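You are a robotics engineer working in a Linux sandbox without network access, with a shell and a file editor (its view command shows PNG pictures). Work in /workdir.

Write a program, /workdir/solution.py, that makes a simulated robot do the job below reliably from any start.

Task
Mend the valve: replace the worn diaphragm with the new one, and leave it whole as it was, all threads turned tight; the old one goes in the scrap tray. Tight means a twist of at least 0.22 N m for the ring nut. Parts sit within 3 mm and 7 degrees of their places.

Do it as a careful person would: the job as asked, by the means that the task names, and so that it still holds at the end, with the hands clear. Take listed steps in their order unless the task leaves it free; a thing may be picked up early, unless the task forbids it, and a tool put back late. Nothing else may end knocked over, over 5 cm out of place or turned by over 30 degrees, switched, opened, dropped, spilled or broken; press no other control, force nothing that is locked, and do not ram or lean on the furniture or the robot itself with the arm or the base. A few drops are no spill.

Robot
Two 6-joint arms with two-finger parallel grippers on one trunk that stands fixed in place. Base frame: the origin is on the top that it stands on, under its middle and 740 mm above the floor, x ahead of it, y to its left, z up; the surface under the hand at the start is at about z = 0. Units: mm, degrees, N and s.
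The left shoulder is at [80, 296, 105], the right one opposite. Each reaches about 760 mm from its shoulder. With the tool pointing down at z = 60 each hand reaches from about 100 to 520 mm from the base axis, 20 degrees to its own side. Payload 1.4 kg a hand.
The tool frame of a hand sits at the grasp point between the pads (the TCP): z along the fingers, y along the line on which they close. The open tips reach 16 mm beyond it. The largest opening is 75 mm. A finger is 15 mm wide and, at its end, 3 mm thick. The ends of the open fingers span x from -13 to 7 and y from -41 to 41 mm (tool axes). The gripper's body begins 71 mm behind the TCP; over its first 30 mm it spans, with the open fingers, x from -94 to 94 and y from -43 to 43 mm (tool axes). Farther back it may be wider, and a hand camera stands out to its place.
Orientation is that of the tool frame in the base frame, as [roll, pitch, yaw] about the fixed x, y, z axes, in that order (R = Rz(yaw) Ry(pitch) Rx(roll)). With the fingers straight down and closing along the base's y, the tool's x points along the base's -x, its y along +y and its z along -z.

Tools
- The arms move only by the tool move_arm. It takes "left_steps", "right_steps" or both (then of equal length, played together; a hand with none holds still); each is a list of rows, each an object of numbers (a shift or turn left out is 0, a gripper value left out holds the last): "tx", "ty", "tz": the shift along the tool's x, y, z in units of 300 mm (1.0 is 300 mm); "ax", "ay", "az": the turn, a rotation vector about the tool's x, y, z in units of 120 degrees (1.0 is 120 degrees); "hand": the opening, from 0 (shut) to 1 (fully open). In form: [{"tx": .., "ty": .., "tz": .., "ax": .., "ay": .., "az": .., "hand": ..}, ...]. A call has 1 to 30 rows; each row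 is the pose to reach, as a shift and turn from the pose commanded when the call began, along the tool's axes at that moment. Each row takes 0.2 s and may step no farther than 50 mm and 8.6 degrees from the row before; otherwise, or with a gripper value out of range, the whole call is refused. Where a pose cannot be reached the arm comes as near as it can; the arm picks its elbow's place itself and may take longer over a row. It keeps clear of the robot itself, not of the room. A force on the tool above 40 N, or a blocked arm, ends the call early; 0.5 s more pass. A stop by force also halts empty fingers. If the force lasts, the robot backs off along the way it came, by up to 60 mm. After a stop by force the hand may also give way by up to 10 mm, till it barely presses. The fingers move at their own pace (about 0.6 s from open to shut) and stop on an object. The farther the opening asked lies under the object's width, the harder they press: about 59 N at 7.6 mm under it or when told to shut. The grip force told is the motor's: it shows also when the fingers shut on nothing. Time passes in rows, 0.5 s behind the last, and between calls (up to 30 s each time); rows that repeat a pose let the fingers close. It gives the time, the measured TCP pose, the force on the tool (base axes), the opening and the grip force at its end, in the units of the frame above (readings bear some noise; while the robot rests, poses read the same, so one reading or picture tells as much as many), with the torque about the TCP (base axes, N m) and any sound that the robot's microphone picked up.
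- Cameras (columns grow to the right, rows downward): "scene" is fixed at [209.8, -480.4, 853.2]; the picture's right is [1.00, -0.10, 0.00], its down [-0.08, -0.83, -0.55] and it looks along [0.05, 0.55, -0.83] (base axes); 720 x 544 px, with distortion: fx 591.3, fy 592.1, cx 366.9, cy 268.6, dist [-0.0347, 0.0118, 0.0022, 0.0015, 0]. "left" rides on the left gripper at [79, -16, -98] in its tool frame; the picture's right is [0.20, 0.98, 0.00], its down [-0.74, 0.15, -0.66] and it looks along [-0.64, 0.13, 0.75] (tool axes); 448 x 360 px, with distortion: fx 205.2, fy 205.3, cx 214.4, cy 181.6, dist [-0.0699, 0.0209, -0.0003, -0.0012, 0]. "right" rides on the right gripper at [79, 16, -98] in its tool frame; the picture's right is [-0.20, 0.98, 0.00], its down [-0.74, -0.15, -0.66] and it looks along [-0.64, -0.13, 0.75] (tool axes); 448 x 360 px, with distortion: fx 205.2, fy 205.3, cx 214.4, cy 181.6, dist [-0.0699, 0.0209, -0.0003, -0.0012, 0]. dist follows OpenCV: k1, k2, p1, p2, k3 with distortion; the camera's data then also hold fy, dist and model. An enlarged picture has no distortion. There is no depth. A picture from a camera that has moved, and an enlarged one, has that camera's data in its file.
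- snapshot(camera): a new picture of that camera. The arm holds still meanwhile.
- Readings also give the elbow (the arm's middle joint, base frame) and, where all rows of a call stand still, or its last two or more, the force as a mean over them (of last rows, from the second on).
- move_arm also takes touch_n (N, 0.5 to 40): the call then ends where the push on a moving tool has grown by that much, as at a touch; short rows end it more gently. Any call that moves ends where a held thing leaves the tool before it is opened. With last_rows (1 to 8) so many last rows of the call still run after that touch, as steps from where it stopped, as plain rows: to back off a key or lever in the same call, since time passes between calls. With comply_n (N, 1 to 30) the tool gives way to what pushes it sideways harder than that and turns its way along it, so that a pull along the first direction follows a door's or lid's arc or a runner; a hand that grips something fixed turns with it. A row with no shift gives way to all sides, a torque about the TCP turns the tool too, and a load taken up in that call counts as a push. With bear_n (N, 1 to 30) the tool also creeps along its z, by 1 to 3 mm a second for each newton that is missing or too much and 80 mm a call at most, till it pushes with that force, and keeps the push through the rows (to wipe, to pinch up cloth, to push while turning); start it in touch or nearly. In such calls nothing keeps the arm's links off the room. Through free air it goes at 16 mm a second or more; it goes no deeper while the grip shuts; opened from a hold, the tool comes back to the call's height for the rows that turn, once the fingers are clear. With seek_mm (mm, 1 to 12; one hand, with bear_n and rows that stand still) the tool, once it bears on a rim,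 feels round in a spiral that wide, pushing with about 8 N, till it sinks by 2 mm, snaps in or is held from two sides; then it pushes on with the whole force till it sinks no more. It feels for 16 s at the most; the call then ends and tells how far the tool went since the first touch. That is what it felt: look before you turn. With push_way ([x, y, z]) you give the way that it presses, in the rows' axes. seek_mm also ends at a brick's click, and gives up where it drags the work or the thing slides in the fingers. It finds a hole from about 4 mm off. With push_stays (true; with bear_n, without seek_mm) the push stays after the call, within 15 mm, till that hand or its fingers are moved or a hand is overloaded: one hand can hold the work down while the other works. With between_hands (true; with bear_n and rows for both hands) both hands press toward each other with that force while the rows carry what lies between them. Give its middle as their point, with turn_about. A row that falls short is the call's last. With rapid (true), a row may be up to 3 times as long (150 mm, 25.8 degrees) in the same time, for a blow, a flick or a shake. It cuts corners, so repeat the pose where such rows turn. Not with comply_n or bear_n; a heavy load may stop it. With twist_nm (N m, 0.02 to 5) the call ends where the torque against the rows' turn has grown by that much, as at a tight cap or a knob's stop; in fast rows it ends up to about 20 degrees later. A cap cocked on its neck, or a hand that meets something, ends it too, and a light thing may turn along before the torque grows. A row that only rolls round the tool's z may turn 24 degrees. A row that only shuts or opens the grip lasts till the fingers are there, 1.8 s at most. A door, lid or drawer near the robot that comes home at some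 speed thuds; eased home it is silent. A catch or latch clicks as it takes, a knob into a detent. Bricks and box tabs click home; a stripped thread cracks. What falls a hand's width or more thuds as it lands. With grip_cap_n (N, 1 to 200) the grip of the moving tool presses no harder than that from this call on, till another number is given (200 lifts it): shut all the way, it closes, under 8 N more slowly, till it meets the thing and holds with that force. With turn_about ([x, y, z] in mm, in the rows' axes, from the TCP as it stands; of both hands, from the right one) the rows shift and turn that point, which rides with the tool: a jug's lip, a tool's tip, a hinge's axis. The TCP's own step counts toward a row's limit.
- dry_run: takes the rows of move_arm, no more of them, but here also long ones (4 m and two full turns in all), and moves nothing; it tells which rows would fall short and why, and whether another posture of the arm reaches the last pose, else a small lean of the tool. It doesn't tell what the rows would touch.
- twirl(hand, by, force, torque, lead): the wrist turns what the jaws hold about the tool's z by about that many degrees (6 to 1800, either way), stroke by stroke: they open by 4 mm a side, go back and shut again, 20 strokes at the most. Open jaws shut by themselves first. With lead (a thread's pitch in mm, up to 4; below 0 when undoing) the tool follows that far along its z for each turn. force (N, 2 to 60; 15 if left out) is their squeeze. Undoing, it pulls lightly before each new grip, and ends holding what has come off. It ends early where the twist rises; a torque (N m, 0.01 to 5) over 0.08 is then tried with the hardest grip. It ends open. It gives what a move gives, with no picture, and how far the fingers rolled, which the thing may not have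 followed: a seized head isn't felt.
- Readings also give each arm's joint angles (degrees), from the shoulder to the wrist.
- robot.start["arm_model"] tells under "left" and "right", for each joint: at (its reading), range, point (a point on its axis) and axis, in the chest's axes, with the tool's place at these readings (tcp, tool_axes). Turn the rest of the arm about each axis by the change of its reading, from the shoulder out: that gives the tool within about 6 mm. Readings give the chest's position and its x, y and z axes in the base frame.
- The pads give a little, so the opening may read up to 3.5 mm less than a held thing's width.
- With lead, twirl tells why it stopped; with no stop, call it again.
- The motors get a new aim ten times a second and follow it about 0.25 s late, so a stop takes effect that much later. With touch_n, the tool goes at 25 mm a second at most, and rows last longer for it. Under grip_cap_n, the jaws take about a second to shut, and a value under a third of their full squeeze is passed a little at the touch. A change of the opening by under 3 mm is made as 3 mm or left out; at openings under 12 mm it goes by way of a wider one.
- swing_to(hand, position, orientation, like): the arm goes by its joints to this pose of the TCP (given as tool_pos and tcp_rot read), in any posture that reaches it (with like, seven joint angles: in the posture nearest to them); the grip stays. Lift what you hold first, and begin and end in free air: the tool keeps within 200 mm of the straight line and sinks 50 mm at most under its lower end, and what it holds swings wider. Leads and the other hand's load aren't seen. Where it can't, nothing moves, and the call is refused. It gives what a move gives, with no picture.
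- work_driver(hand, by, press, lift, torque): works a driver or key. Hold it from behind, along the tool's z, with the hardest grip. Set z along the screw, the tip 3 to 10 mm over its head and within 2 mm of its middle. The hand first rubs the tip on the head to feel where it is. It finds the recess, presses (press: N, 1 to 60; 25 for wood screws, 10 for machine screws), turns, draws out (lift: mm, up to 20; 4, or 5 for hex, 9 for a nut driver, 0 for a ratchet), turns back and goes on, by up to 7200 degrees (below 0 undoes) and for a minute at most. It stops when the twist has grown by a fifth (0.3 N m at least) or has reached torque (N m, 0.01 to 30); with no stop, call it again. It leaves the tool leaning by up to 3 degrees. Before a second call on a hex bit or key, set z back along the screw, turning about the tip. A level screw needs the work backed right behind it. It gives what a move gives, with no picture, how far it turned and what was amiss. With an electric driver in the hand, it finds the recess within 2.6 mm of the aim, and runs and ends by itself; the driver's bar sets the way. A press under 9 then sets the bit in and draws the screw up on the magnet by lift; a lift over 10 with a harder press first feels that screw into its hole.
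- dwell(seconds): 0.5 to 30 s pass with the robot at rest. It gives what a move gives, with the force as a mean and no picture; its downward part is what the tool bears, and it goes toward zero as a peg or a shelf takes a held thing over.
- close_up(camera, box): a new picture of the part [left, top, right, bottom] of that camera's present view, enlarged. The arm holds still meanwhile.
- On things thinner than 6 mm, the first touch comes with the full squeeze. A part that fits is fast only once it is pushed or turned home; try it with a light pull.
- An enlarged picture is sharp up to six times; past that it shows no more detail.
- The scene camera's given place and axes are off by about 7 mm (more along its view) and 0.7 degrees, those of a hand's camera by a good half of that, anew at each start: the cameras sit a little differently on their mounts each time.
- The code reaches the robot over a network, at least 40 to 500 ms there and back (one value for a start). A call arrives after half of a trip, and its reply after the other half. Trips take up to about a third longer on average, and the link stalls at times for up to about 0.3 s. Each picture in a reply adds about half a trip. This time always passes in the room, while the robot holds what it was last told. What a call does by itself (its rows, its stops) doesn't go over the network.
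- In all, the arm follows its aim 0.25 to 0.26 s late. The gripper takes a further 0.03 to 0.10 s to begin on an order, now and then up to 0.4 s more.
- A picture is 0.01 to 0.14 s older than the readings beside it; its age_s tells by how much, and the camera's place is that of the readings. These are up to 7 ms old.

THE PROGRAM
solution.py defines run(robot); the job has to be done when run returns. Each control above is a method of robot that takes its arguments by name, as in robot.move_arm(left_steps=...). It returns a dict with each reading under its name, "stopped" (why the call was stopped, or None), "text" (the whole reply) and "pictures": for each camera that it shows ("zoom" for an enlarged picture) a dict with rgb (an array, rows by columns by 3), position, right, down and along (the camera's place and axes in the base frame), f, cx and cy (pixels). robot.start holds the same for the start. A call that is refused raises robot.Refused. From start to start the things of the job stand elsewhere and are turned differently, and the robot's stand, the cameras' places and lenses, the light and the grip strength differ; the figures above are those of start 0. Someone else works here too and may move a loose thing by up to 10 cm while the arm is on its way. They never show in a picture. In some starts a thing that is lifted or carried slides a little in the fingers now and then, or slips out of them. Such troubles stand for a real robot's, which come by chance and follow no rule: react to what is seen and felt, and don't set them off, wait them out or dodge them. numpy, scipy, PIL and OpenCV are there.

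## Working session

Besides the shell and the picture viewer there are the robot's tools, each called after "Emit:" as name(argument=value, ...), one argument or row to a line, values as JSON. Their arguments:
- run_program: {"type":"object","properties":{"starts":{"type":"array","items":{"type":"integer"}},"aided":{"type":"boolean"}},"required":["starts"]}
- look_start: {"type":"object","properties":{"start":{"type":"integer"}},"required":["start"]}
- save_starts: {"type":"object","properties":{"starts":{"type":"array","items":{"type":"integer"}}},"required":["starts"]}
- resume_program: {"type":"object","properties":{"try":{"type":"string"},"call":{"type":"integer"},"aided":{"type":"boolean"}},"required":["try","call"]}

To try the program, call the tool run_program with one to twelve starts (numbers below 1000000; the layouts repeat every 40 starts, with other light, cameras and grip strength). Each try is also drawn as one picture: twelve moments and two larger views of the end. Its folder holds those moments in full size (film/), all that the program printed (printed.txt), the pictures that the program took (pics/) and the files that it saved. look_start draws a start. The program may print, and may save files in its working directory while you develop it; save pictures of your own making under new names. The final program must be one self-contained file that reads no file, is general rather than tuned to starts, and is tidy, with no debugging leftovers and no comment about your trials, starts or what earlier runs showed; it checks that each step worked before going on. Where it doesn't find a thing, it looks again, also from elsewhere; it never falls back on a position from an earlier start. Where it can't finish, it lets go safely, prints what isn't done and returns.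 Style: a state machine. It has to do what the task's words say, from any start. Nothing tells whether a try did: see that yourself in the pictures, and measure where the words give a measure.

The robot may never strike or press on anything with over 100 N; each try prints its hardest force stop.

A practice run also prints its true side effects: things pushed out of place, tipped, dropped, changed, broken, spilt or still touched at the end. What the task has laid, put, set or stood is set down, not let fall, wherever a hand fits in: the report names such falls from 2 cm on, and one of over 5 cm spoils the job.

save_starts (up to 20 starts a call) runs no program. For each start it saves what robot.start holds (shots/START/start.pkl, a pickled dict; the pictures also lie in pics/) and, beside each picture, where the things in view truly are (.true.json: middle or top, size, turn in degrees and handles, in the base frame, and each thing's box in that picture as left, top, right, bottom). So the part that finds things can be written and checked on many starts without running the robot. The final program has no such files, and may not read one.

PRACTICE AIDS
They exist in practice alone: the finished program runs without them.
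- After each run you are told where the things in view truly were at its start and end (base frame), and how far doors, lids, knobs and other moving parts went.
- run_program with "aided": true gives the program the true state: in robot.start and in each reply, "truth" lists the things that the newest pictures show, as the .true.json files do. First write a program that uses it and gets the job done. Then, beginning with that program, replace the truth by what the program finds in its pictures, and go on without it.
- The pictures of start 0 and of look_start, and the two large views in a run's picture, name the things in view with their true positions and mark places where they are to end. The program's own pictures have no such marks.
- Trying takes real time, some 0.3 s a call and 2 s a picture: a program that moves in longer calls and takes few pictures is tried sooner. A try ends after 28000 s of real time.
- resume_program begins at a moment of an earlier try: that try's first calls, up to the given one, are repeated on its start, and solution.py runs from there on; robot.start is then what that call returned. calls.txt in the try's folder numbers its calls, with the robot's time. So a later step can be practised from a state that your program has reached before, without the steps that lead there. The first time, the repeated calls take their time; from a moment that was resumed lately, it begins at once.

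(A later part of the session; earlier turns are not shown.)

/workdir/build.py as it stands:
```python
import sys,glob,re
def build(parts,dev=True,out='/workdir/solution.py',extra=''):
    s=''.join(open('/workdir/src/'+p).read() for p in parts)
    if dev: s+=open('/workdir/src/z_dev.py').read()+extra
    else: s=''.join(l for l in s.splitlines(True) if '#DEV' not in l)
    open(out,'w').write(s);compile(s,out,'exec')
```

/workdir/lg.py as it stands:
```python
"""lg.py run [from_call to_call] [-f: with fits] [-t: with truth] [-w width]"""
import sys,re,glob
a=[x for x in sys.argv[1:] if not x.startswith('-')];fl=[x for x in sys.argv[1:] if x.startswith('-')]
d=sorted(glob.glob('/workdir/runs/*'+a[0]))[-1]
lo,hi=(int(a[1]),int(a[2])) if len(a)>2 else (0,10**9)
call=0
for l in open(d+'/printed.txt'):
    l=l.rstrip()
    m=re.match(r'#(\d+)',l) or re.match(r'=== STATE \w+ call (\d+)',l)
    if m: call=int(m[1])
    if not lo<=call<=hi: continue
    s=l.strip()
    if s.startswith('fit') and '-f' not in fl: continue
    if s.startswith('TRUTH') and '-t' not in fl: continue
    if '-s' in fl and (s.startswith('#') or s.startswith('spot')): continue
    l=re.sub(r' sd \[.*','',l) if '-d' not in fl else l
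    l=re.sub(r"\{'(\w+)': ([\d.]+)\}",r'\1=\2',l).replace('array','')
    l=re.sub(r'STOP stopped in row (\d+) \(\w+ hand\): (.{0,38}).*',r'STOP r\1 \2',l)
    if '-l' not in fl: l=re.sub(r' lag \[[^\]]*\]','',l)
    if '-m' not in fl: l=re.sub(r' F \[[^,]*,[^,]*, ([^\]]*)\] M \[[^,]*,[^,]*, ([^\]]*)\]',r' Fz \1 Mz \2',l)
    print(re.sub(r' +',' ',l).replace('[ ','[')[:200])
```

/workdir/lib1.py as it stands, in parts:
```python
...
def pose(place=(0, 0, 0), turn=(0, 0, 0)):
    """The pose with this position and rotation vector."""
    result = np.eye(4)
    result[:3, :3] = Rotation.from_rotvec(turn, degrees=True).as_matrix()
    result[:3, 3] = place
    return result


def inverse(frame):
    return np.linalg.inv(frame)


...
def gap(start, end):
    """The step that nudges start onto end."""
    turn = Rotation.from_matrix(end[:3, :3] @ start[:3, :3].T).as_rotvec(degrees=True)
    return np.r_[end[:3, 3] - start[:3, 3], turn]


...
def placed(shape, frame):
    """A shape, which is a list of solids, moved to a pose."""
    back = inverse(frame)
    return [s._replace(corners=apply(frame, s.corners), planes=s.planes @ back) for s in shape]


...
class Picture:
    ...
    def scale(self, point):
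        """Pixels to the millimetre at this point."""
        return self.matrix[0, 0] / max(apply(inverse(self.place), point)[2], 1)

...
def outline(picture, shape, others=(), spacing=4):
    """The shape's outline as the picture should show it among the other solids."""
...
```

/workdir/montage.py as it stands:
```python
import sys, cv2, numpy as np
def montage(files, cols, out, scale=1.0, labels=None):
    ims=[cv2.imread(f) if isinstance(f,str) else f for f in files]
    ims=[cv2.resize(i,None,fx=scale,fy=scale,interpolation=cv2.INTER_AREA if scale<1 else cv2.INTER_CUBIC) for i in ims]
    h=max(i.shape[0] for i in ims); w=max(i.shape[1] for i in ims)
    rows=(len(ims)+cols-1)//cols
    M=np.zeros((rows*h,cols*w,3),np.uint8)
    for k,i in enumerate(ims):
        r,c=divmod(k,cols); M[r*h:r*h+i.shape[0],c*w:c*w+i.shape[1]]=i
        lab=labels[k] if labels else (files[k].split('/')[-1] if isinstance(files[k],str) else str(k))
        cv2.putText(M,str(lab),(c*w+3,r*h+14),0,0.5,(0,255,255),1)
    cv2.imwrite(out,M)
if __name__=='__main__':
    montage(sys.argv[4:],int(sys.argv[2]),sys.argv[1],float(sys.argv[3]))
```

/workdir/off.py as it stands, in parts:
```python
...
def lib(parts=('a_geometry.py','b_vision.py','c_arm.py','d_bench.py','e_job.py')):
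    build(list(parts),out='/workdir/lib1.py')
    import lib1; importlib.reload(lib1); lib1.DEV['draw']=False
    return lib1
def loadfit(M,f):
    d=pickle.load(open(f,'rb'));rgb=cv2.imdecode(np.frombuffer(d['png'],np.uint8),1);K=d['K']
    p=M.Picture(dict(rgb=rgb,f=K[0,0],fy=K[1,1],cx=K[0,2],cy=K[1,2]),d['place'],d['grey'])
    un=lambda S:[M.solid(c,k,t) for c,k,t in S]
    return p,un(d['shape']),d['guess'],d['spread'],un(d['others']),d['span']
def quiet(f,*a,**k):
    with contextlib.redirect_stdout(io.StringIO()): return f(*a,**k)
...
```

View /workdir/view/m.png

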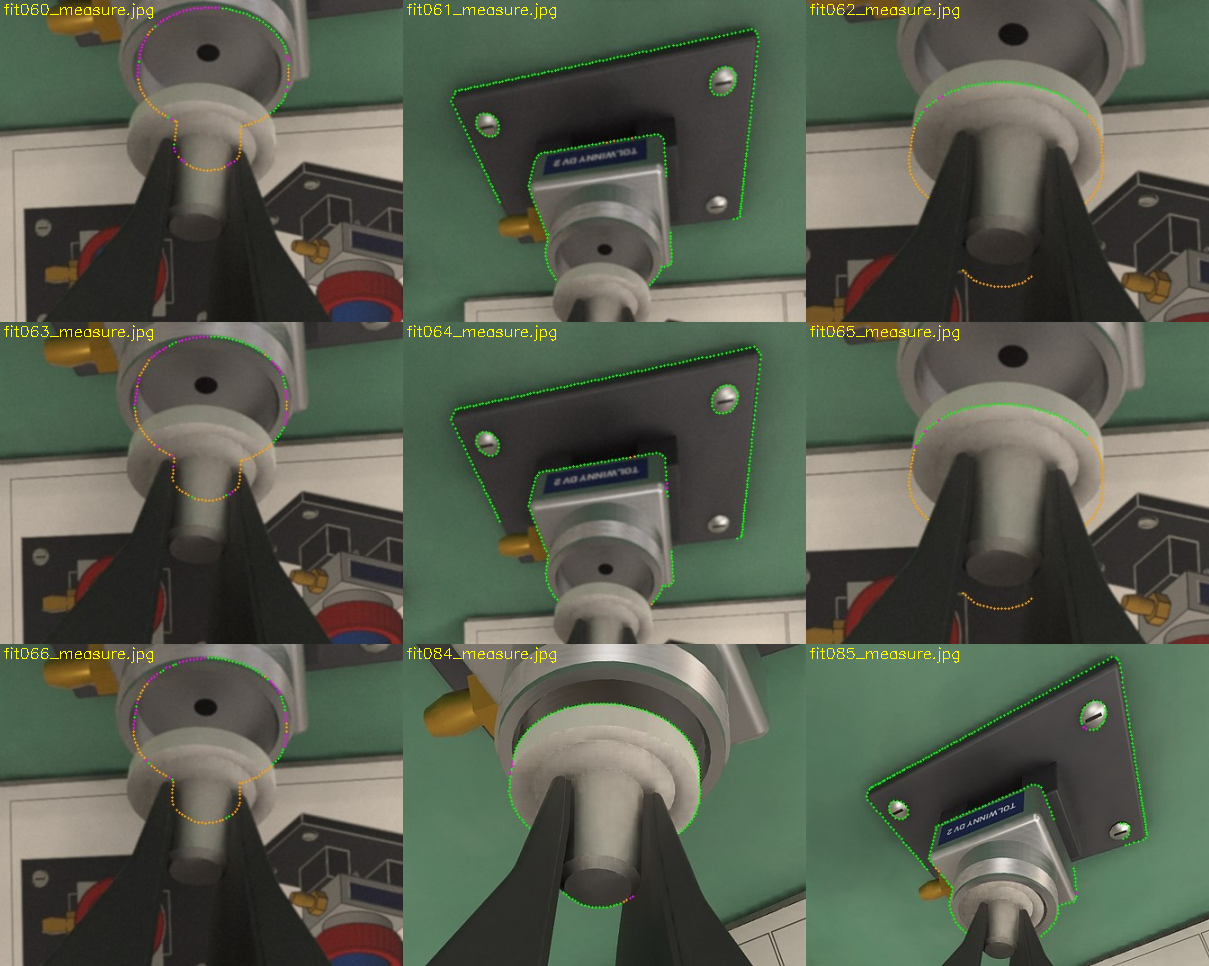

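```bash
cd /workdir && cat > t9.py <<'E'
from off import *
M=lib();np.set_printoptions(suppress=True,precision=2,linewidth=200)
def agreement(picture, shape, others, reach=6):
    line=M.outline(picture,shape,others)
    if len(line.pixels)<20: return -1
    steps=np.arange(-reach-1,reach+2)
    across=line.normals[:,None]*steps[:,None]
    spots=[(line.pixels+side*line.normals[:,::-1]*(-1,1))[:,None]+across for side in (-3,-1.5,0,1.5,3)]
    rgb=np.mean([cv2.remap(picture.rgb,s.astype(np.float32),None,cv2.INTER_LINEAR,borderMode=cv2.BORDER_REPLICATE) for s in spots],axis=0)
    slope=np.linalg.norm(rgb[:,2:]-rgb[:,:-2],axis=2)
    return np.mean(abs(slope.argmax(axis=1)-reach)<=1)
rng=np.random.default_rng(0)
for r in ('020_start39','020_start0','020_start30','020_start6'):
  for f in sorted(glob.glob(f'runs/{r}/fit*_measure.jpg'))[:45]:
    p,sh,g,sp,ot,span=loadfit(M,f.rsplit('_',1)[0]+'.pkl')
    if tuple(sp)!=(3,0.5,3,1,3,0.01): continue
    T,sc=quiet(M.locate,p,sh,g,sp,ot,span)
    a=[agreement(p,M.placed(sh,g@M.pose(d,t)),ot) for d,t in (((0,0,0),(0,0,0)),((1,0,0),(0,0,0)),((-1,0,0),(0,0,0)),((0,0,-1),(0,0,0)),((0,0,-3),(0,0,0)),((2,0,-3),(0,0,0)),((0,0,0),(0,5,0)))]
    print(f[5:26],sh[0].colour,'px/mm %.1f'%p.scale(g[:3,3]),'sc %.2f'%sc,M.gap(np.eye(4),M.inverse(g)@T)[[0,2,4]],'after %.2f'%agreement(p,M.placed(sh,T),ot),np.array(a))
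E
python3 t9.py
```

```text
020_start39/fit041_me blue px/mm 3.1 sc 0.60 [ 1.27  0.08 -0.54] after 0.83 [0.57 0.6  0.47 0.38 0.39 0.19 0.34]
020_start39/fit042_me blue px/mm 3.1 sc 0.73 [-0.02  0.04 -0.31] after 0.93 [0.93 0.54 0.63 0.57 0.37 0.42 0.47]
020_start39/fit046_me brass px/mm 6.4 sc 0.67 [0.04 0.3  0.66] after 0.86 [0.2  0.37 0.16 0.11 0.18 0.08 0.15]
020_start39/fit047_me brass px/mm 6.4 sc 0.81 [ 0.2  -0.15 -0.09] after 0.89 [0.88 0.03 0.15 0.13 0.26 0.07 0.12]
020_start39/fit051_me brown px/mm 6.3 sc 0.82 [ 1.91 -0.58  0.21] after 0.79 [0.32 0.61 0.13 0.13 0.14 0.08 0.4 ]
020_start39/fit053_me brown px/mm 6.3 sc 0.87 [-0.24  0.22  0.74] after 0.82 [0.87 0.34 0.18 0.16 0.2  0.15 0.44]
020_start39/fit057_me white px/mm 6.1 sc 0.98 [0.18 0.11 0.48] after 0.98 [0.43 0.31 0.2  0.17 0.21 0.17 0.27]
020_start39/fit059_me white px/mm 6.1 sc 0.38 [ 1.87  3.26 -0.  ] after 0.48 [0.95 0.17 0.22 0.2  0.22 0.14 0.36]
020_start39/fit062_me white px/mm 6.1 sc 0.41 [1.68 3.37 0.27] after 0.45 [0.93 0.16 0.24 0.2  0.26 0.15 0.31]
020_start39/fit065_me white px/mm 6.1 sc 0.41 [1.6  3.42 0.34] after 0.44 [0.94 0.17 0.23 0.2  0.24 0.18 0.34]
020_start39/fit068_me white px/mm 6.1 sc 0.44 [1.69 3.31 0.43] after 0.47 [0.93 0.15 0.23 0.21 0.25 0.14 0.32]
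020_start39/fit071_me white px/mm 6.1 sc 0.40 [1.64 3.41 0.23] after 0.47 [0.89 0.21 0.29 0.24 0.19 0.2  0.37]
020_start0/fit035_mea blue px/mm 3.1 sc 0.79 [ 0.53  0.07 -1.05] after 0.92 [0.75 0.47 0.56 0.43 0.4  0.32 0.5 ]
020_start0/fit036_mea blue px/mm 3.1 sc 0.92 [ 0.05  0.06 -0.47] after 0.95 [0.94 0.49 0.58 0.56 0.37 0.33 0.42]
020_start0/fit040_mea brass px/mm 6.4 sc 0.77 [-0.08  0.04  0.15] after 0.89 [0.87 0.03 0.19 0.19 0.2  0.11 0.16]
020_start0/fit041_mea brass px/mm 6.4 sc 0.76 [-0.01  0.01 -0.  ] after 0.92 [0.92 0.01 0.09 0.17 0.31 0.07 0.15]
020_start0/fit045_mea brown px/mm 6.1 sc 0.95 [ 0.71 -0.89  0.67] after 0.92 [0.84 0.15 0.25 0.22 0.2  0.18 0.35]
020_start0/fit046_mea brown px/mm 6.1 sc 0.98 [ 0.02 -0.03  0.05] after 1.00 [1.   0.19 0.2  0.23 0.22 0.19 0.39]
020_start0/fit050_mea brown px/mm 6.1 sc 0.91 [ 0.5   0.26 -0.07] after 1.00 [0.25 0.52 0.11 0.12 0.2  0.15 0.35]
020_start0/fit052_mea brown px/mm 6.0 sc 0.85 [ 0.09 -0.06 -0.15] after 1.00 [0.99 0.22 0.2  0.22 0.22 0.2  0.36]
020_start0/fit056_mea white px/mm 6.1 sc 0.97 [0.03 0.14 0.98] after 0.99 [0.33 0.26 0.19 0.14 0.26 0.15 0.17]
020_start0/fit058_mea white px/mm 6.1 sc 0.93 [-0.02  0.    0.05] after 0.97 [0.97 0.19 0.22 0.22 0.19 0.19 0.37]
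020_start0/fit060_mea white px/mm 6.1 sc 0.95 [-0.01  0.01 -0.01] after 0.97 [0.96 0.19 0.21 0.21 0.2  0.18 0.37]
020_start0/fit063_mea white px/mm 6.1 sc 0.96 [-0.03  0.    0.12] after 0.97 [0.97 0.2  0.22 0.23 0.28 0.18 0.37]
020_start0/fit065_mea white px/mm 6.2 sc 0.97 [ 0.   -0.01 -0.01] after 0.96 [0.96 0.18 0.21 0.22 0.22 0.18 0.38]
020_start0/fit067_mea white px/mm 6.2 sc 0.93 [-0.01  0.    0.03] after 0.95 [0.96 0.18 0.2  0.19 0.15 0.17 0.36]
020_start0/fit069_mea white px/mm 6.2 sc 0.95 [-0. -0.  0.] after 0.95 [0.95 0.19 0.19 0.2  0.15 0.18 0.36]
020_start0/fit072_mea white px/mm 6.2 sc 0.90 [-0.01  0.01  0.01] after 0.96 [0.96 0.19 0.21 0.2  0.26 0.18 0.37]
020_start30/fit041_me blue px/mm 3.1 sc 0.69 [ 0.13  0.38 -1.98] after 0.84 [0.53 0.31 0.55 0.42 0.23 0.36 0.34]
020_start30/fit042_me blue px/mm 3.1 sc 0.85 [ 0.11 -0.14 -0.4 ] after 0.94 [0.9  0.38 0.64 0.59 0.35 0.39 0.41]
020_start30/fit046_me brass px/mm 6.4 sc 0.77 [-0.66  0.16  0.2 ] after 0.92 [0.28 0.03 0.29 0.15 0.28 0.14 0.25]
020_start30/fit047_me brass px/mm 6.4 sc 0.76 [ 0.07 -0.09  0.02] after 0.92 [0.91 0.03 0.1  0.18 0.27 0.08 0.14]
020_start30/fit051_me brown px/mm 6.2 sc 0.83 [ 1.13 -0.5   0.17] after 0.94 [0.43 0.38 0.18 0.15 0.26 0.06 0.35]
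020_start30/fit053_me brown px/mm 6.3 sc 0.96 [-0.04  0.02  0.14] after 1.00 [0.98 0.35 0.2  0.16 0.24 0.14 0.45]
020_start30/fit057_me white px/mm 6.1 sc 0.98 [-0.25 -0.22  0.41] after 0.99 [0.28 0.11 0.23 0.17 0.19 0.21 0.1 ]
020_start30/fit059_me white px/mm 6.1 sc 0.94 [ 0.02 -0.03  0.05] after 0.99 [0.99 0.19 0.2  0.22 0.24 0.22 0.38]
020_start30/fit061_me white px/mm 6.1 sc 0.96 [-0.    0.01 -0.05] after 0.99 [0.99 0.19 0.22 0.22 0.2  0.18 0.37]
020_start30/fit064_me white px/mm 6.1 sc 0.92 [-0.01 -0.    0.08] after 0.99 [0.99 0.17 0.21 0.21 0.28 0.19 0.37]
020_start30/fit066_me white px/mm 6.1 sc 0.94 [ 0.04 -0.02 -0.09] after 0.97 [0.97 0.19 0.19 0.22 0.25 0.17 0.35]
020_start30/fit068_me white px/mm 6.1 sc 0.90 [-0.03  0.01  0.02] after 0.99 [0.99 0.19 0.2  0.23 0.23 0.18 0.38]
020_start30/fit070_me white px/mm 6.1 sc 0.98 [-0.01  0.01  0.03] after 0.99 [0.99 0.2  0.2  0.2  0.16 0.17 0.38]
020_start30/fit073_me white px/mm 6.1 sc 0.93 [-0.01  0.01  0.02] after 0.99 [0.99 0.2  0.2  0.2  0.24 0.17 0.38]
020_start30/fit075_me white px/mm 6.1 sc 0.96 [ 0.   -0.   -0.01] after 1.00 [1.   0.2  0.2  0.2  0.29 0.18 0.37]
020_start30/fit078_me white px/mm 6.1 sc 0.94 [-0.03  0.01  0.08] after 1.00 [1.   0.2  0.2  0.2  0.29 0.17 0.37]
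020_start6/fit048_mea blue px/mm 3.1 sc 0.66 [ 1.11 -0.74 -1.17] after 0.75 [0.33 0.26 0.41 0.43 0.25 0.48 0.27]
020_start6/fit049_mea blue px/mm 3.1 sc 0.68 [-0.13  0.42 -0.89] after 0.80 [0.79 0.47 0.49 0.42 0.25 0.43 0.41]
020_start6/fit053_mea brass px/mm 6.4 sc 0.78 [0.24 0.06 0.22] after 0.88 [0.38 0.08 0.06 0.12 0.26 0.07 0.22]
020_start6/fit054_mea brass px/mm 6.4 sc 0.73 [-0.12  0.14 -0.07] after 0.83 [0.83 0.01 0.09 0.1  0.23 0.12 0.11]
020_start6/fit058_mea brown px/mm 6.1 sc 0.99 [ 0.88 -1.14  0.71] after 0.98 [0.62 0.19 0.26 0.26 0.12 0.18 0.35]
020_start6/fit080_mea brown px/mm 6.1 sc 0.97 [-0.01 -0.02  0.04] after 1.00 [1.   0.19 0.2  0.21 0.25 0.19 0.39]
020_start6/fit084_mea white px/mm 6.1 sc 0.97 [-0.    0.25 -0.47] after 0.98 [0.74 0.25 0.21 0.19 0.26 0.2  0.24]
020_start6/fit086_mea white px/mm 6.1 sc 0.93 [-0.06  0.04  0.11] after 0.98 [0.98 0.18 0.27 0.25 0.31 0.17 0.37]
020_start6/fit088_mea white px/mm 6.1 sc 0.92 [ 0.03 -0.03 -0.04] after 0.97 [0.97 0.19 0.25 0.24 0.22 0.2  0.39]
020_start6/fit091_mea white px/mm 6.1 sc 0.90 [-0.02 -0.    0.11] after 0.97 [0.98 0.18 0.22 0.24 0.23 0.17 0.38]
020_start6/fit093_mea white px/mm 6.1 sc 0.92 [ 0.01  0.01 -0.09] after 0.97 [0.97 0.22 0.23 0.24 0.24 0.19 0.39]
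020_start6/fit096_mea white px/mm 6.1 sc 0.90 [-0.03  0.01  0.1 ] after 0.97 [0.97 0.19 0.25 0.23 0.19 0.17 0.39]
020_start6/fit098_mea white px/mm 6.1 sc 0.92 [ 0.04 -0.03 -0.08] after 0.96 [0.96 0.22 0.23 0.22 0.29 0.19 0.38]
020_start6/fit101_mea white px/mm 6.1 sc 0.91 [-0.04  0.02  0.1 ] after 0.97 [0.97 0.21 0.25 0.22 0.27 0.17 0.39]
020_start6/fit103_mea white px/mm 6.1 sc 0.91 [ 0.03 -0.02 -0.08] after 0.95 [0.95 0.22 0.22 0.22 0.24 0.2  0.43]
```

```bash
cd /workdir && python3 lg.py 020_start30 165 200 -f -t -l | cut -c1-170; python3 lg.py 020_start6 0 200 -s | cut -c1-200
```

```text
#166 [287] l shift<pick<fetch n4 touch_n=15: at [250.7 64.3 32.4] lag [0. 0.1 -5.4 0.5 0.4 -0.5] Fz 0.9 Mz 0.04 w 30.1 g 0.1
 TRUTH new diaphragm ([251.0, 60.0, 13.0], 2) 117.0
#167 [289] l grip<pick<fetch n1 grip_cap_n=25: at [251.2 64.3 32.1] lag [-0.5 0. -2.7 0.6 0.5 -0.2] Fz 1.9 Mz 0.01 w 13.0 g 23.2
 TRUTH new diaphragm ([248.0, 64.0, 35.0], 2) 117.0
#168 [290] l shift<pick<fetch n4 : at [247.9 67.9 54.1] lag [2.8 -3.6 7.3 -0.5 -0.5 -0.1] Fz -1.9 Mz -0.01 w 13.0 g 23.9
 fit 57 measure n 137 inl 0.98 x [-0.16 0.34 -0.22 0.67 0.41 -0. ]
 TRUTH new diaphragm ([310.0, 200.0, 102.0], 1) 147.0
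#170 [294] l go<cross<travel n9 : at [309.1 203. 119.1] lag [-0.9 0.2 -2.6 -0.1 0.1 -0.2] Fz 1.7 Mz 0.04 w 13.0 g 23.9
 TRUTH new diaphragm ([310.0, 200.0, 99.0], 1) 147.0
#171 [295] l go<cross<travel n1 : at [309.1 203.7 115. ] lag [-0.9 -0.5 -4. -0.1 0. -0.3] Fz 2.1 Mz 0.03 w 13.0 g 23.9
 fit 58 measure n 340 inl 0.91 x [-0.62 0.4 0.92 -0.04 0.01 0.19]
 fit 59 measure n 136 inl 0.94 x [0.03 -0.03 -0.03 -0.03 0.05 -0. ]
 TRUTH new diaphragm ([309.0, 201.0, 88.0], 1) 147.0
#174 [297] l settle<fit<<lambda> n3 : at [308.1 203.5 103.1] lag [-0.4 -0.2 -3.1 -0.2 -0.2 -0.3] Fz 2.3 Mz 0.01 w 13.0 g 24.1
 TRUTH new diaphragm ([309.0, 201.0, 87.0], 1) 147.0
 fit 60 measure n 320 inl 0.94 x [-0.16 -0.31 0.85 0.03 0.03 0. ]
 fit 61 measure n 136 inl 0.96 x [-0.01 -0. 0.01 -0.07 -0.05 -0. ]
 TRUTH new diaphragm ([309.0, 201.0, 75.0], 2) 147.0
#177 [300] l shift<glide<fit n5 touch_n=6: at [308.6 203.7 90.1] lag [-0.7 -0.5 -9.1 0.1 0.6 -0.3] Fz -1.2 Mz 0.02 w 13.0 g 24.0 STOP r5 the force on the tool changed by 
 fit 62 measure n 328 inl 0.96 x [-0.07 0.01 -0.63 0.02 -0.03 -0.02]
Trouble: the new diaphragm is not seen in the fingers
=== STATE FIT_DIAPHRAGM call 181 real 421 error [('left', ([-0.1, 1.3, 1.8, 1.4, -1. , 0. ])), ('right', ([-0. , 0. , 1. , -3.4, -0.5, 0. ]))]
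 TRUTH new diaphragm ([307.0, 202.0, 97.0], 1) 147.0
#182 [303] l go<cross<travel n2 : at [306.5 204.2 112.1] lag [2.2 -0.5 4.4 -0.3 -0.8 -0.2] Fz -3.4 Mz -0.04 w 13.0 g 24.1
 TRUTH new diaphragm ([307.0, 201.0, 99.0], 1) 147.0
#183 [304] l go<cross<travel n2 : at [306.5 203.7 114.6] lag [1.7 -0.5 1.8 -0.1 -0.2 -0.1] Fz -1.3 Mz -0.03 w 13.0 g 24.0
 TRUTH new diaphragm ([309.0, 200.0, 99.0], 1) 147.0
#184 [306] l go<cross<travel n1 : at [308.1 202.7 114.8] lag [0.1 0.5 -3.8 0.1 0.3 -0.1] Fz 0.6 Mz -0.01 w 13.0 g 24.0
 fit 63 measure n 338 inl 0.90 x [-0.22 -0.69 0.09 0.04 -0.04 -0.2 ]
 fit 64 measure n 136 inl 0.92 x [0.01 -0.03 -0. -0.12 0.08 -0. ]
 TRUTH new diaphragm ([308.0, 201.0, 90.0], 1) 147.0
#187 [308] l settle<fit<<lambda> n3 : at [307.9 203.3 105.5] lag [0.3 0.6 -5.5 0.1 0.3 -0.1] Fz 1.6 Mz -0.02 w 12.7 g 23.8
 TRUTH new diaphragm ([309.0, 200.0, 88.0], 2) 147.0
#188 [310] l settle<fit<<lambda> n3 : at [308.9 203.2 103.3] lag [-0.7 0.4 -3.3 0.2 0.6 -0.1] Fz 0.1 Mz 0.02 w 12.7 g 23.3
 TRUTH new diaphragm ([310.0, 200.0, 88.0], 2) 147.0
#189 [311] l settle<fit<<lambda> n3 : at [309.4 203. 103.2] lag [-1.7 0.7 -3.1 0.3 0.7 -0.1] Fz 2.3 Mz 0.02 w 12.7 g 23.7
 TRUTH new diaphragm ([309.0, 200.0, 87.0], 2) 147.0
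#190 [312] l settle<fit<<lambda> n3 : at [309. 203.5 102.6] lag [-2. 0.5 -2.2 0.2 0.6 -0.2] Fz 1.9 Mz 0.0 w 12.7 g 24.2
 TRUTH new diaphragm ([308.0, 201.0, 87.0], 1) 147.0
#191 [314] l settle<fit<<lambda> n3 : at [308.3 204.5 102.1] lag [-1.9 -0.3 -1.4 0.1 0.3 -0.3] Fz 1.4 Mz 0.05 w 12.7 g 23.8
 TRUTH new diaphragm ([308.0, 202.0, 85.0], 1) 147.0
#192 [315] l settle<fit<<lambda> n3 : at [307.3 205.1 100.6] lag [-1.2 -1.6 0.1 -0. 0.2 -0.2] Fz 2.3 Mz -0.01 w 12.7 g 24.1
 fit 65 measure n 323 inl 0.96 x [-0.1 -0.21 0.13 0.06 -0.03 0.06]
 fit 66 measure n 136 inl 0.94 x [0.02 -0. -0.02 -0.13 -0.09 -0. ]
 TRUTH new diaphragm ([309.0, 199.0, 89.0], 2) 147.0
#195 [318] l settle<fit<<lambda> n4 : at [308.8 202.2 104.4] lag [-1.9 -0.5 -1.3 0.2 0.6 -0.1] Fz 2.1 Mz -0.02 w 12.7 g 23.4
 TRUTH new diaphragm ([307.0, 202.0, 85.0], 1) 147.0
#196 [319] l settle<fit<<lambda> n3 : at [306.8 204.9 100.2] lag [-0.8 -2. 1.5 0. 0.1 -0.1] Fz 1.9 Mz -0.05 w 12.7 g 24.0
 TRUTH new diaphragm ([310.0, 201.0, 89.0], 1) 147.0
#197 [321] l settle<fit<<lambda> n4 : at [309.3 204.4 104. ] lag [-2.4 -2.6 -0.4 0.2 0.5 -0.1] Fz 1.9 Mz -0.04 w 12.7 g 23.7
 TRUTH new diaphragm ([308.0, 199.0, 87.0], 1) 147.0
#198 [322] l settle<fit<<lambda> n3 : at [307.1 202.3 102.2] lag [-0.8 -0.8 0.8 0.2 0.3 -0.1] Fz 1.5 Mz -0.05 w 12.7 g 24.1
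 TRUTH new diaphragm ([307.0, 199.0, 87.0], 1) 147.0
#199 [324] l settle<fit<<lambda> n3 : at [306.7 202.4 101.8] lag [-0. 0. 1.2 0.2 0.2 -0.1] Fz 0.8 Mz -0.05 w 12.7 g 24.1
 TRUTH new diaphragm ([308.0, 202.0, 90.0], 1) 147.0
#200 [325] l settle<fit<<lambda> n4 : at [307.2 204.5 104.7] lag [0.4 -1.3 -0.9 0. 0.1 -0.1] Fz 1.8 Mz -0.03 w 12.7 g 24.4
 TRUTH new diaphragm ([308.0, 201.0, 90.0], 1) 147.0
 fit 67 measure n 321 inl 0.91 x [-0.36 0.1 -0.26 -0.01 0.12 -0.01]
 fit 68 measure n 136 inl 0.90 x [-0.02 -0.01 0.01 -0.1 0.02 -0. ]
 TRUTH new diaphragm ([309.0, 200.0, 90.0], 1) 147.0
=== STATE SURVEY call 0 real -0 error [('left', ([0., 0., 0., 0., 0., 0.])), ('right', ([0., 0., 0., 0., 0., 0.]))]
Done: things found
=== STATE UNDO_NUT call 42 real 98 error [('right', ([-0. , 0. , -0. , -1.1, -0.8, -0. ])), ('left', ([-0. , -0. , 3.6, 1.5, -3.1, 0. ]))]
 things [('valve body', ([163., -156., 0.]), -3), ('scrap tray', ([200., -474., -1.]), 177), ('new diaphragm', ([180., -36., -2.]), 0)]
 note nut [162.2 -156.38 63.34] 0.6979026367381458
 note rise 0.7999999999999972
 note rise 0.5
 note rise 1.0
 note rise 7.6000000000000085
Done: ring nut undone
=== STATE LIFT_CYLINDER call 112 real 278 error [('right', ([-1.3, -2.5, -1.6, -0.8, -1.8, -0.3])), ('left', ([-0. , -0. , 3.6, 1.5, -3.1, 0. ]))]
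Done: air cylinder taken off
=== STATE LIFT_PISTON call 131 real 323 error [('right', ([-1. , -1.3, -0.6, -1. , -1.2, 0.1])), ('left', ([-0. , -0. , 3.6, 1.5, -3.1, 0. ]))]
Done: piston and spring taken out
=== STATE SCRAP_DIAPHRAGM call 149 real 359 error [('right', ([-0.9, -1.4, -0.2, -0.9, -1.1, 0.2])), ('left', ([-0. , -0. , 3.6, 1.5, -3.1, 0. ]))]
Done: worn diaphragm in the scrap tray
=== STATE FIT_DIAPHRAGM call 178 real 402 error [('right', ([-0.9, -1.7, -0.3, -0.9, -1.1, -0. ])), ('left', ([-0. , -0. , 3.6, 1.5, -3.1, 0. ]))]
Trouble: the new diaphragm is not seen in the fingers
=== STATE FIT_DIAPHRAGM call 198 real 429 error [('right', ([-1.3, -1.7, -0.2, -1.1, -1.3, 0.2])), ('left', ([-0. , -0. , 3.6, 1.5, -3.1, 0. ]))]
```

```bash
cd /workdir && python3 lg.py 020_start6 150 200 -f -t | cut -c1-170
```

```text
#150 [242] r go<cross<travel n8 : at [164.2 -156. 134.7] Fz 1.8 Mz 0.0 w 29.7 g 0.0
 fit 56 measure n 320 inl 0.84 x [0.19 -0.5 0.05 -0.01 -0.07 0.26]
#152 [244] r go<pick<fetch n7 touch_n=15: at [159.9 -159.7 102.9] Fz 2.3 Mz -0.03 w 29.7 g 0.0
 fit 57 measure n 324 inl 0.85 x [-0.35 0.62 0.05 -0. 0.03 -0.05]
#154 [246] r shift<pick<fetch n3 touch_n=15: at [161.2 -157.7 90.2] Fz 1.4 Mz -0.02 w 29.7 g 0.0
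#155 [248] r grip<pick<fetch n1 grip_cap_n=25: at [161.5 -157.7 90.1] Fz 2.8 Mz -0.03 w 12.9 g 17.6
 TRUTH worn diaphragm ([159.0, -152.0, 89.0], 1) -91.0
#156 [249] r shift<glide<pick n5 touch_n=20: at [160.8 -159.8 104.4] Fz -0.5 Mz 0.05 w 12.9 g 22.2
 fit 58 measure n 133 inl 0.99 x [1.04 -0.17 -1.14 0.35 0.71 -0. ]
 TRUTH worn diaphragm ([158.0, -153.0, 112.0], 1) -91.0
#158 [251] r go<cross<travel n2 : at [160.1 -161.3 127.2] Fz -3.5 Mz -0.03 w 12.9 g 21.5
 TRUTH worn diaphragm ([196.0, -473.0, 113.0], 2) 164.0
#159 [256] r go<cross<travel n23 : at [194.2 -468.2 128.1] Fz -3.6 Mz -0.06 w 12.9 g 22.9
 TRUTH worn diaphragm ([200.0, -479.0, 73.0], 2) 164.0
#160 [257] r go<cross<travel n3 : at [198. -475.4 87.4] Fz 2.2 Mz 0.04 w 12.9 g 21.9
 fit 59 measure n 205 inl 0.50 x [-6.01 -4.46 -0.13 0.45 0.01 -0.02]
 fit 60 spot n 206 inl 0.49 x [-2.23 -13.54 -0.44 -0.78 -0.02 -2.48]
 fit 61 spot n 237 inl 0.05 x [-9.11 -2.4 -0.43 0.06 0.08 -0.75]
 fit 62 spot n 196 inl 0.09 x [-4.88 -3.04 -0.65 0.08 0.04 2.45]
 fit 63 spot n 203 inl 0.44 x [-0.34 -11.23 -3.48 0.38 1.01 -2.82]
 fit 64 spot n 238 inl 0.05 x [-5.41 11.18 0.65 -0.08 0.09 -4.6 ]
 fit 65 spot n 203 inl 0.17 x [-1.44 8.9 0.19 0.48 -0.04 21.59]
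 spot right scrap tray [208. -456. 0.] -> (([205.4, -469.8, -0.4]), 0.8, -2) score 0.49
 TRUTH worn diaphragm ([200.0, -479.0, 72.0], 2) 164.0
 fit 66 spot n 363 inl 0.46 x [-15.41 12.51 -2.26 -0.21 0.61 -0.13]
 fit 67 spot n 356 inl 0.15 x [1.95 4.84 -0.79 0.35 -0.37 -9.02]
 fit 68 spot n 350 inl 0.63 x [0.7 8.15 -0.07 0.61 1.38 29.33]
 fit 69 spot n 349 inl 0.63 x [4.82 6.76 0.01 0.93 1.16 -0.66]
 fit 70 spot n 336 inl 0.10 x [9.65 0.46 -1.01 0.05 -0.01 -17.83]
 fit 71 spot n 361 inl 0.08 x [13.52 5.37 -0.91 0.08 -0.27 8.28]
 spot scene scrap tray [206. -519. 0.] -> (([199. , -514.2, 0. ]), 1.5, 89) score 0.63
 TRUTH worn diaphragm ([196.0, -511.0, 66.0], 2) 159.0
#166 [262] r go<cross<travel n3 : at [195. -507.6 81.6] Fz -2.2 Mz 0.03 w 12.9 g 22.3
 fit 72 measure n 204 inl 0.40 x [11.1 -18.96 -1.52 0.11 -0.11 -1.92]
 fit 73 spot n 178 inl 0.55 x [-7.05 -2.88 -3.73 -1.02 -0.15 -2.68]
 fit 74 spot n 155 inl 0.11 x [-9.73 -0.52 0.4 -0.03 0.02 -7.63]
 fit 75 spot n 181 inl 0.10 x [-1.14 0.08 -0.2 0.03 0. 5.89]
 fit 76 spot n 177 inl 0.95 x [-13.29 -2.24 -2.84 0.55 1.18 -2.73]
 fit 77 spot n 149 inl 0.09 x [4.64 8.07 -0.69 0.04 -0.06 -2.84]
 fit 78 spot n 175 inl 0.08 x [-0.66 5.99 -0.6 -0.05 -0.07 2.6 ]
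 spot right scrap tray [217. -467. 0.] -> (([219.1, -480.4, -2.8]), 1.3, 87) score 0.95
 TRUTH worn diaphragm ([219.0, -486.0, 66.0], 2) 166.0
#170 [264] r go<cross<travel n3 : at [218.1 -482.2 81.1] Fz 1.8 Mz 0.05 w 12.9 g 22.5
 fit 79 measure n 202 inl 1.00 x [1.33 1.14 1.46 0.84 0.17 0.16]
 TRUTH worn diaphragm ([217.0, -482.0, 59.0], 2) 166.0
#172 [265] r go<scrap<<lambda> n1 : at [216.4 -478.1 73.8] Fz 1.9 Mz 0.05 w 12.9 g 21.7
 fit 80 measure n 135 inl 0.97 x [-0. -0.05 -0.02 0.11 0.04 -0. ]
 TRUTH worn diaphragm ([219.0, -482.0, 33.0], 3) 166.0
#174 [267] r go<set_down<scrap n3 : at [217.6 -478.2 47.1] Fz 2.2 Mz 0.07 w 12.9 g 22.1
 TRUTH worn diaphragm ([220.0, -481.0, 18.0], 3) 166.0
#175 [269] r shift<set_down<scrap n13 touch_n=6: at [217.3 -478. 32.2] Fz 1.4 Mz -0.01 w 12.9 g 21.9 STOP r8 the force on the tool changed by as mu
 TRUTH worn diaphragm ([220.0, -481.0, 17.0], 0) 166.0
#176 [270] r open<let_go<set_down n1 : at [217.5 -477.1 32.4] Fz -0.1 Mz 0.02 w 29.9 g 0.1
#177 [272] r shift<let_go<set_down n4 : at [215.7 -475.2 66.5] Fz -2.8 Mz -0.04 w 29.9 g 0.1
 fit 81 measure n 152 inl 0.70 x [-0.22 -1.15 -0.58 -2.37 1.06 -0. ]
Done: worn diaphragm in the scrap tray
=== STATE FIT_DIAPHRAGM call 178 real 402 error [('right', ([-0.9, -1.7, -0.3, -0.9, -1.1, -0. ])), ('left', ([-0. , -0. , 3.6, 1.5, -3.1, 0. ]))]
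#179 [277] r go<cross<travel n21 : at [178.3 -42.8 67.3] Fz -1.1 Mz 0.05 w 29.9 g 0.2
 fit 82 measure n 122 inl 0.99 x [-2.47 2.55 2.55 0.87 -0.06 -0. ]
#181 [279] r go<pick<fetch n6 touch_n=15: at [177.7 -30.4 47.4] Fz 2.4 Mz 0.02 w 29.9 g 0.0
 fit 83 measure n 176 inl 1.00 x [-1.47 0.33 0.4 0.21 0.02 -0. ]
#183 [281] r shift<pick<fetch n5 touch_n=15: at [173.9 -34.4 27.2] Fz 1.2 Mz 0.04 w 29.9 g 0.1
 TRUTH new diaphragm ([173.0, -31.0, 13.0], 1) -64.0
#184 [283] r grip<pick<fetch n1 grip_cap_n=25: at [174. -34.6 26.2] Fz 2.1 Mz -0.04 w 12.9 g 24.8
 TRUTH new diaphragm ([171.0, -34.0, 35.0], 1) -64.0
#185 [284] r shift<pick<fetch n4 : at [173.2 -38.5 49.2] Fz -2.7 Mz 0.03 w 12.9 g 24.7
 fit 84 measure n 131 inl 0.97 x [-0.11 -0.24 0.25 0.18 -0.47 -0. ]
 TRUTH new diaphragm ([160.0, -144.0, 121.0], 1) -36.0
#187 [287] r go<cross<travel n8 : at [163.1 -152.4 131.6] Fz -0.3 Mz -0.06 w 12.9 g 24.8
 TRUTH new diaphragm ([158.0, -152.0, 97.0], 1) -36.0
#188 [288] r go<cross<travel n2 : at [160.5 -159.5 108.1] Fz 1.9 Mz -0.04 w 12.9 g 24.9
 fit 85 measure n 316 inl 0.84 x [0.22 -0.32 0.11 0.01 0.25 -0.21]
 fit 86 measure n 131 inl 0.93 x [-0.04 0. 0.04 0.13 0.11 -0. ]
 TRUTH new diaphragm ([159.0, -151.0, 89.0], 1) -36.0
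#191 [290] r settle<fit<<lambda> n3 : at [161. -157.9 99.4] Fz 1.6 Mz -0.06 w 12.9 g 25.1
 fit 87 measure n 311 inl 0.86 x [-0.32 0.29 0.14 -0.07 -0.01 0.01]
 fit 88 measure n 131 inl 0.92 x [0.02 -0. -0.03 0.06 -0.04 -0. ]
 TRUTH new diaphragm ([160.0, -151.0, 75.0], 1) -36.0
#194 [292] r shift<glide<fit n5 touch_n=6: at [161.4 -158. 85.8] Fz 1.3 Mz 0.01 w 12.9 g 24.6 STOP r5 the force on the tool changed by as mu
 fit 89 measure n 312 inl 0.88 x [0.03 0.29 -0.37 -0.01 -0. 0.01]
Trouble: the new diaphragm is not seen in the fingers
=== STATE FIT_DIAPHRAGM call 198 real 429 error [('right', ([-1.3, -1.7, -0.2, -1.1, -1.3, 0.2])), ('left', ([-0. , -0. , 3.6, 1.5, -3.1, 0. ]))]
 TRUTH new diaphragm ([158.0, -152.0, 119.0], 1) -36.0
#199 [295] r go<cross<travel n3 : at [160.4 -160.4 130. ] Fz -4.0 Mz 0.07 w 12.9 g 24.6
#200 [296] r go<cross<travel n2 : at [160.6 -160.2 130.1] Fz -2.3 Mz -0.02 w 12.9 g 26.0
 TRUTH new diaphragm ([159.0, -151.0, 101.0], 1) -36.0
```

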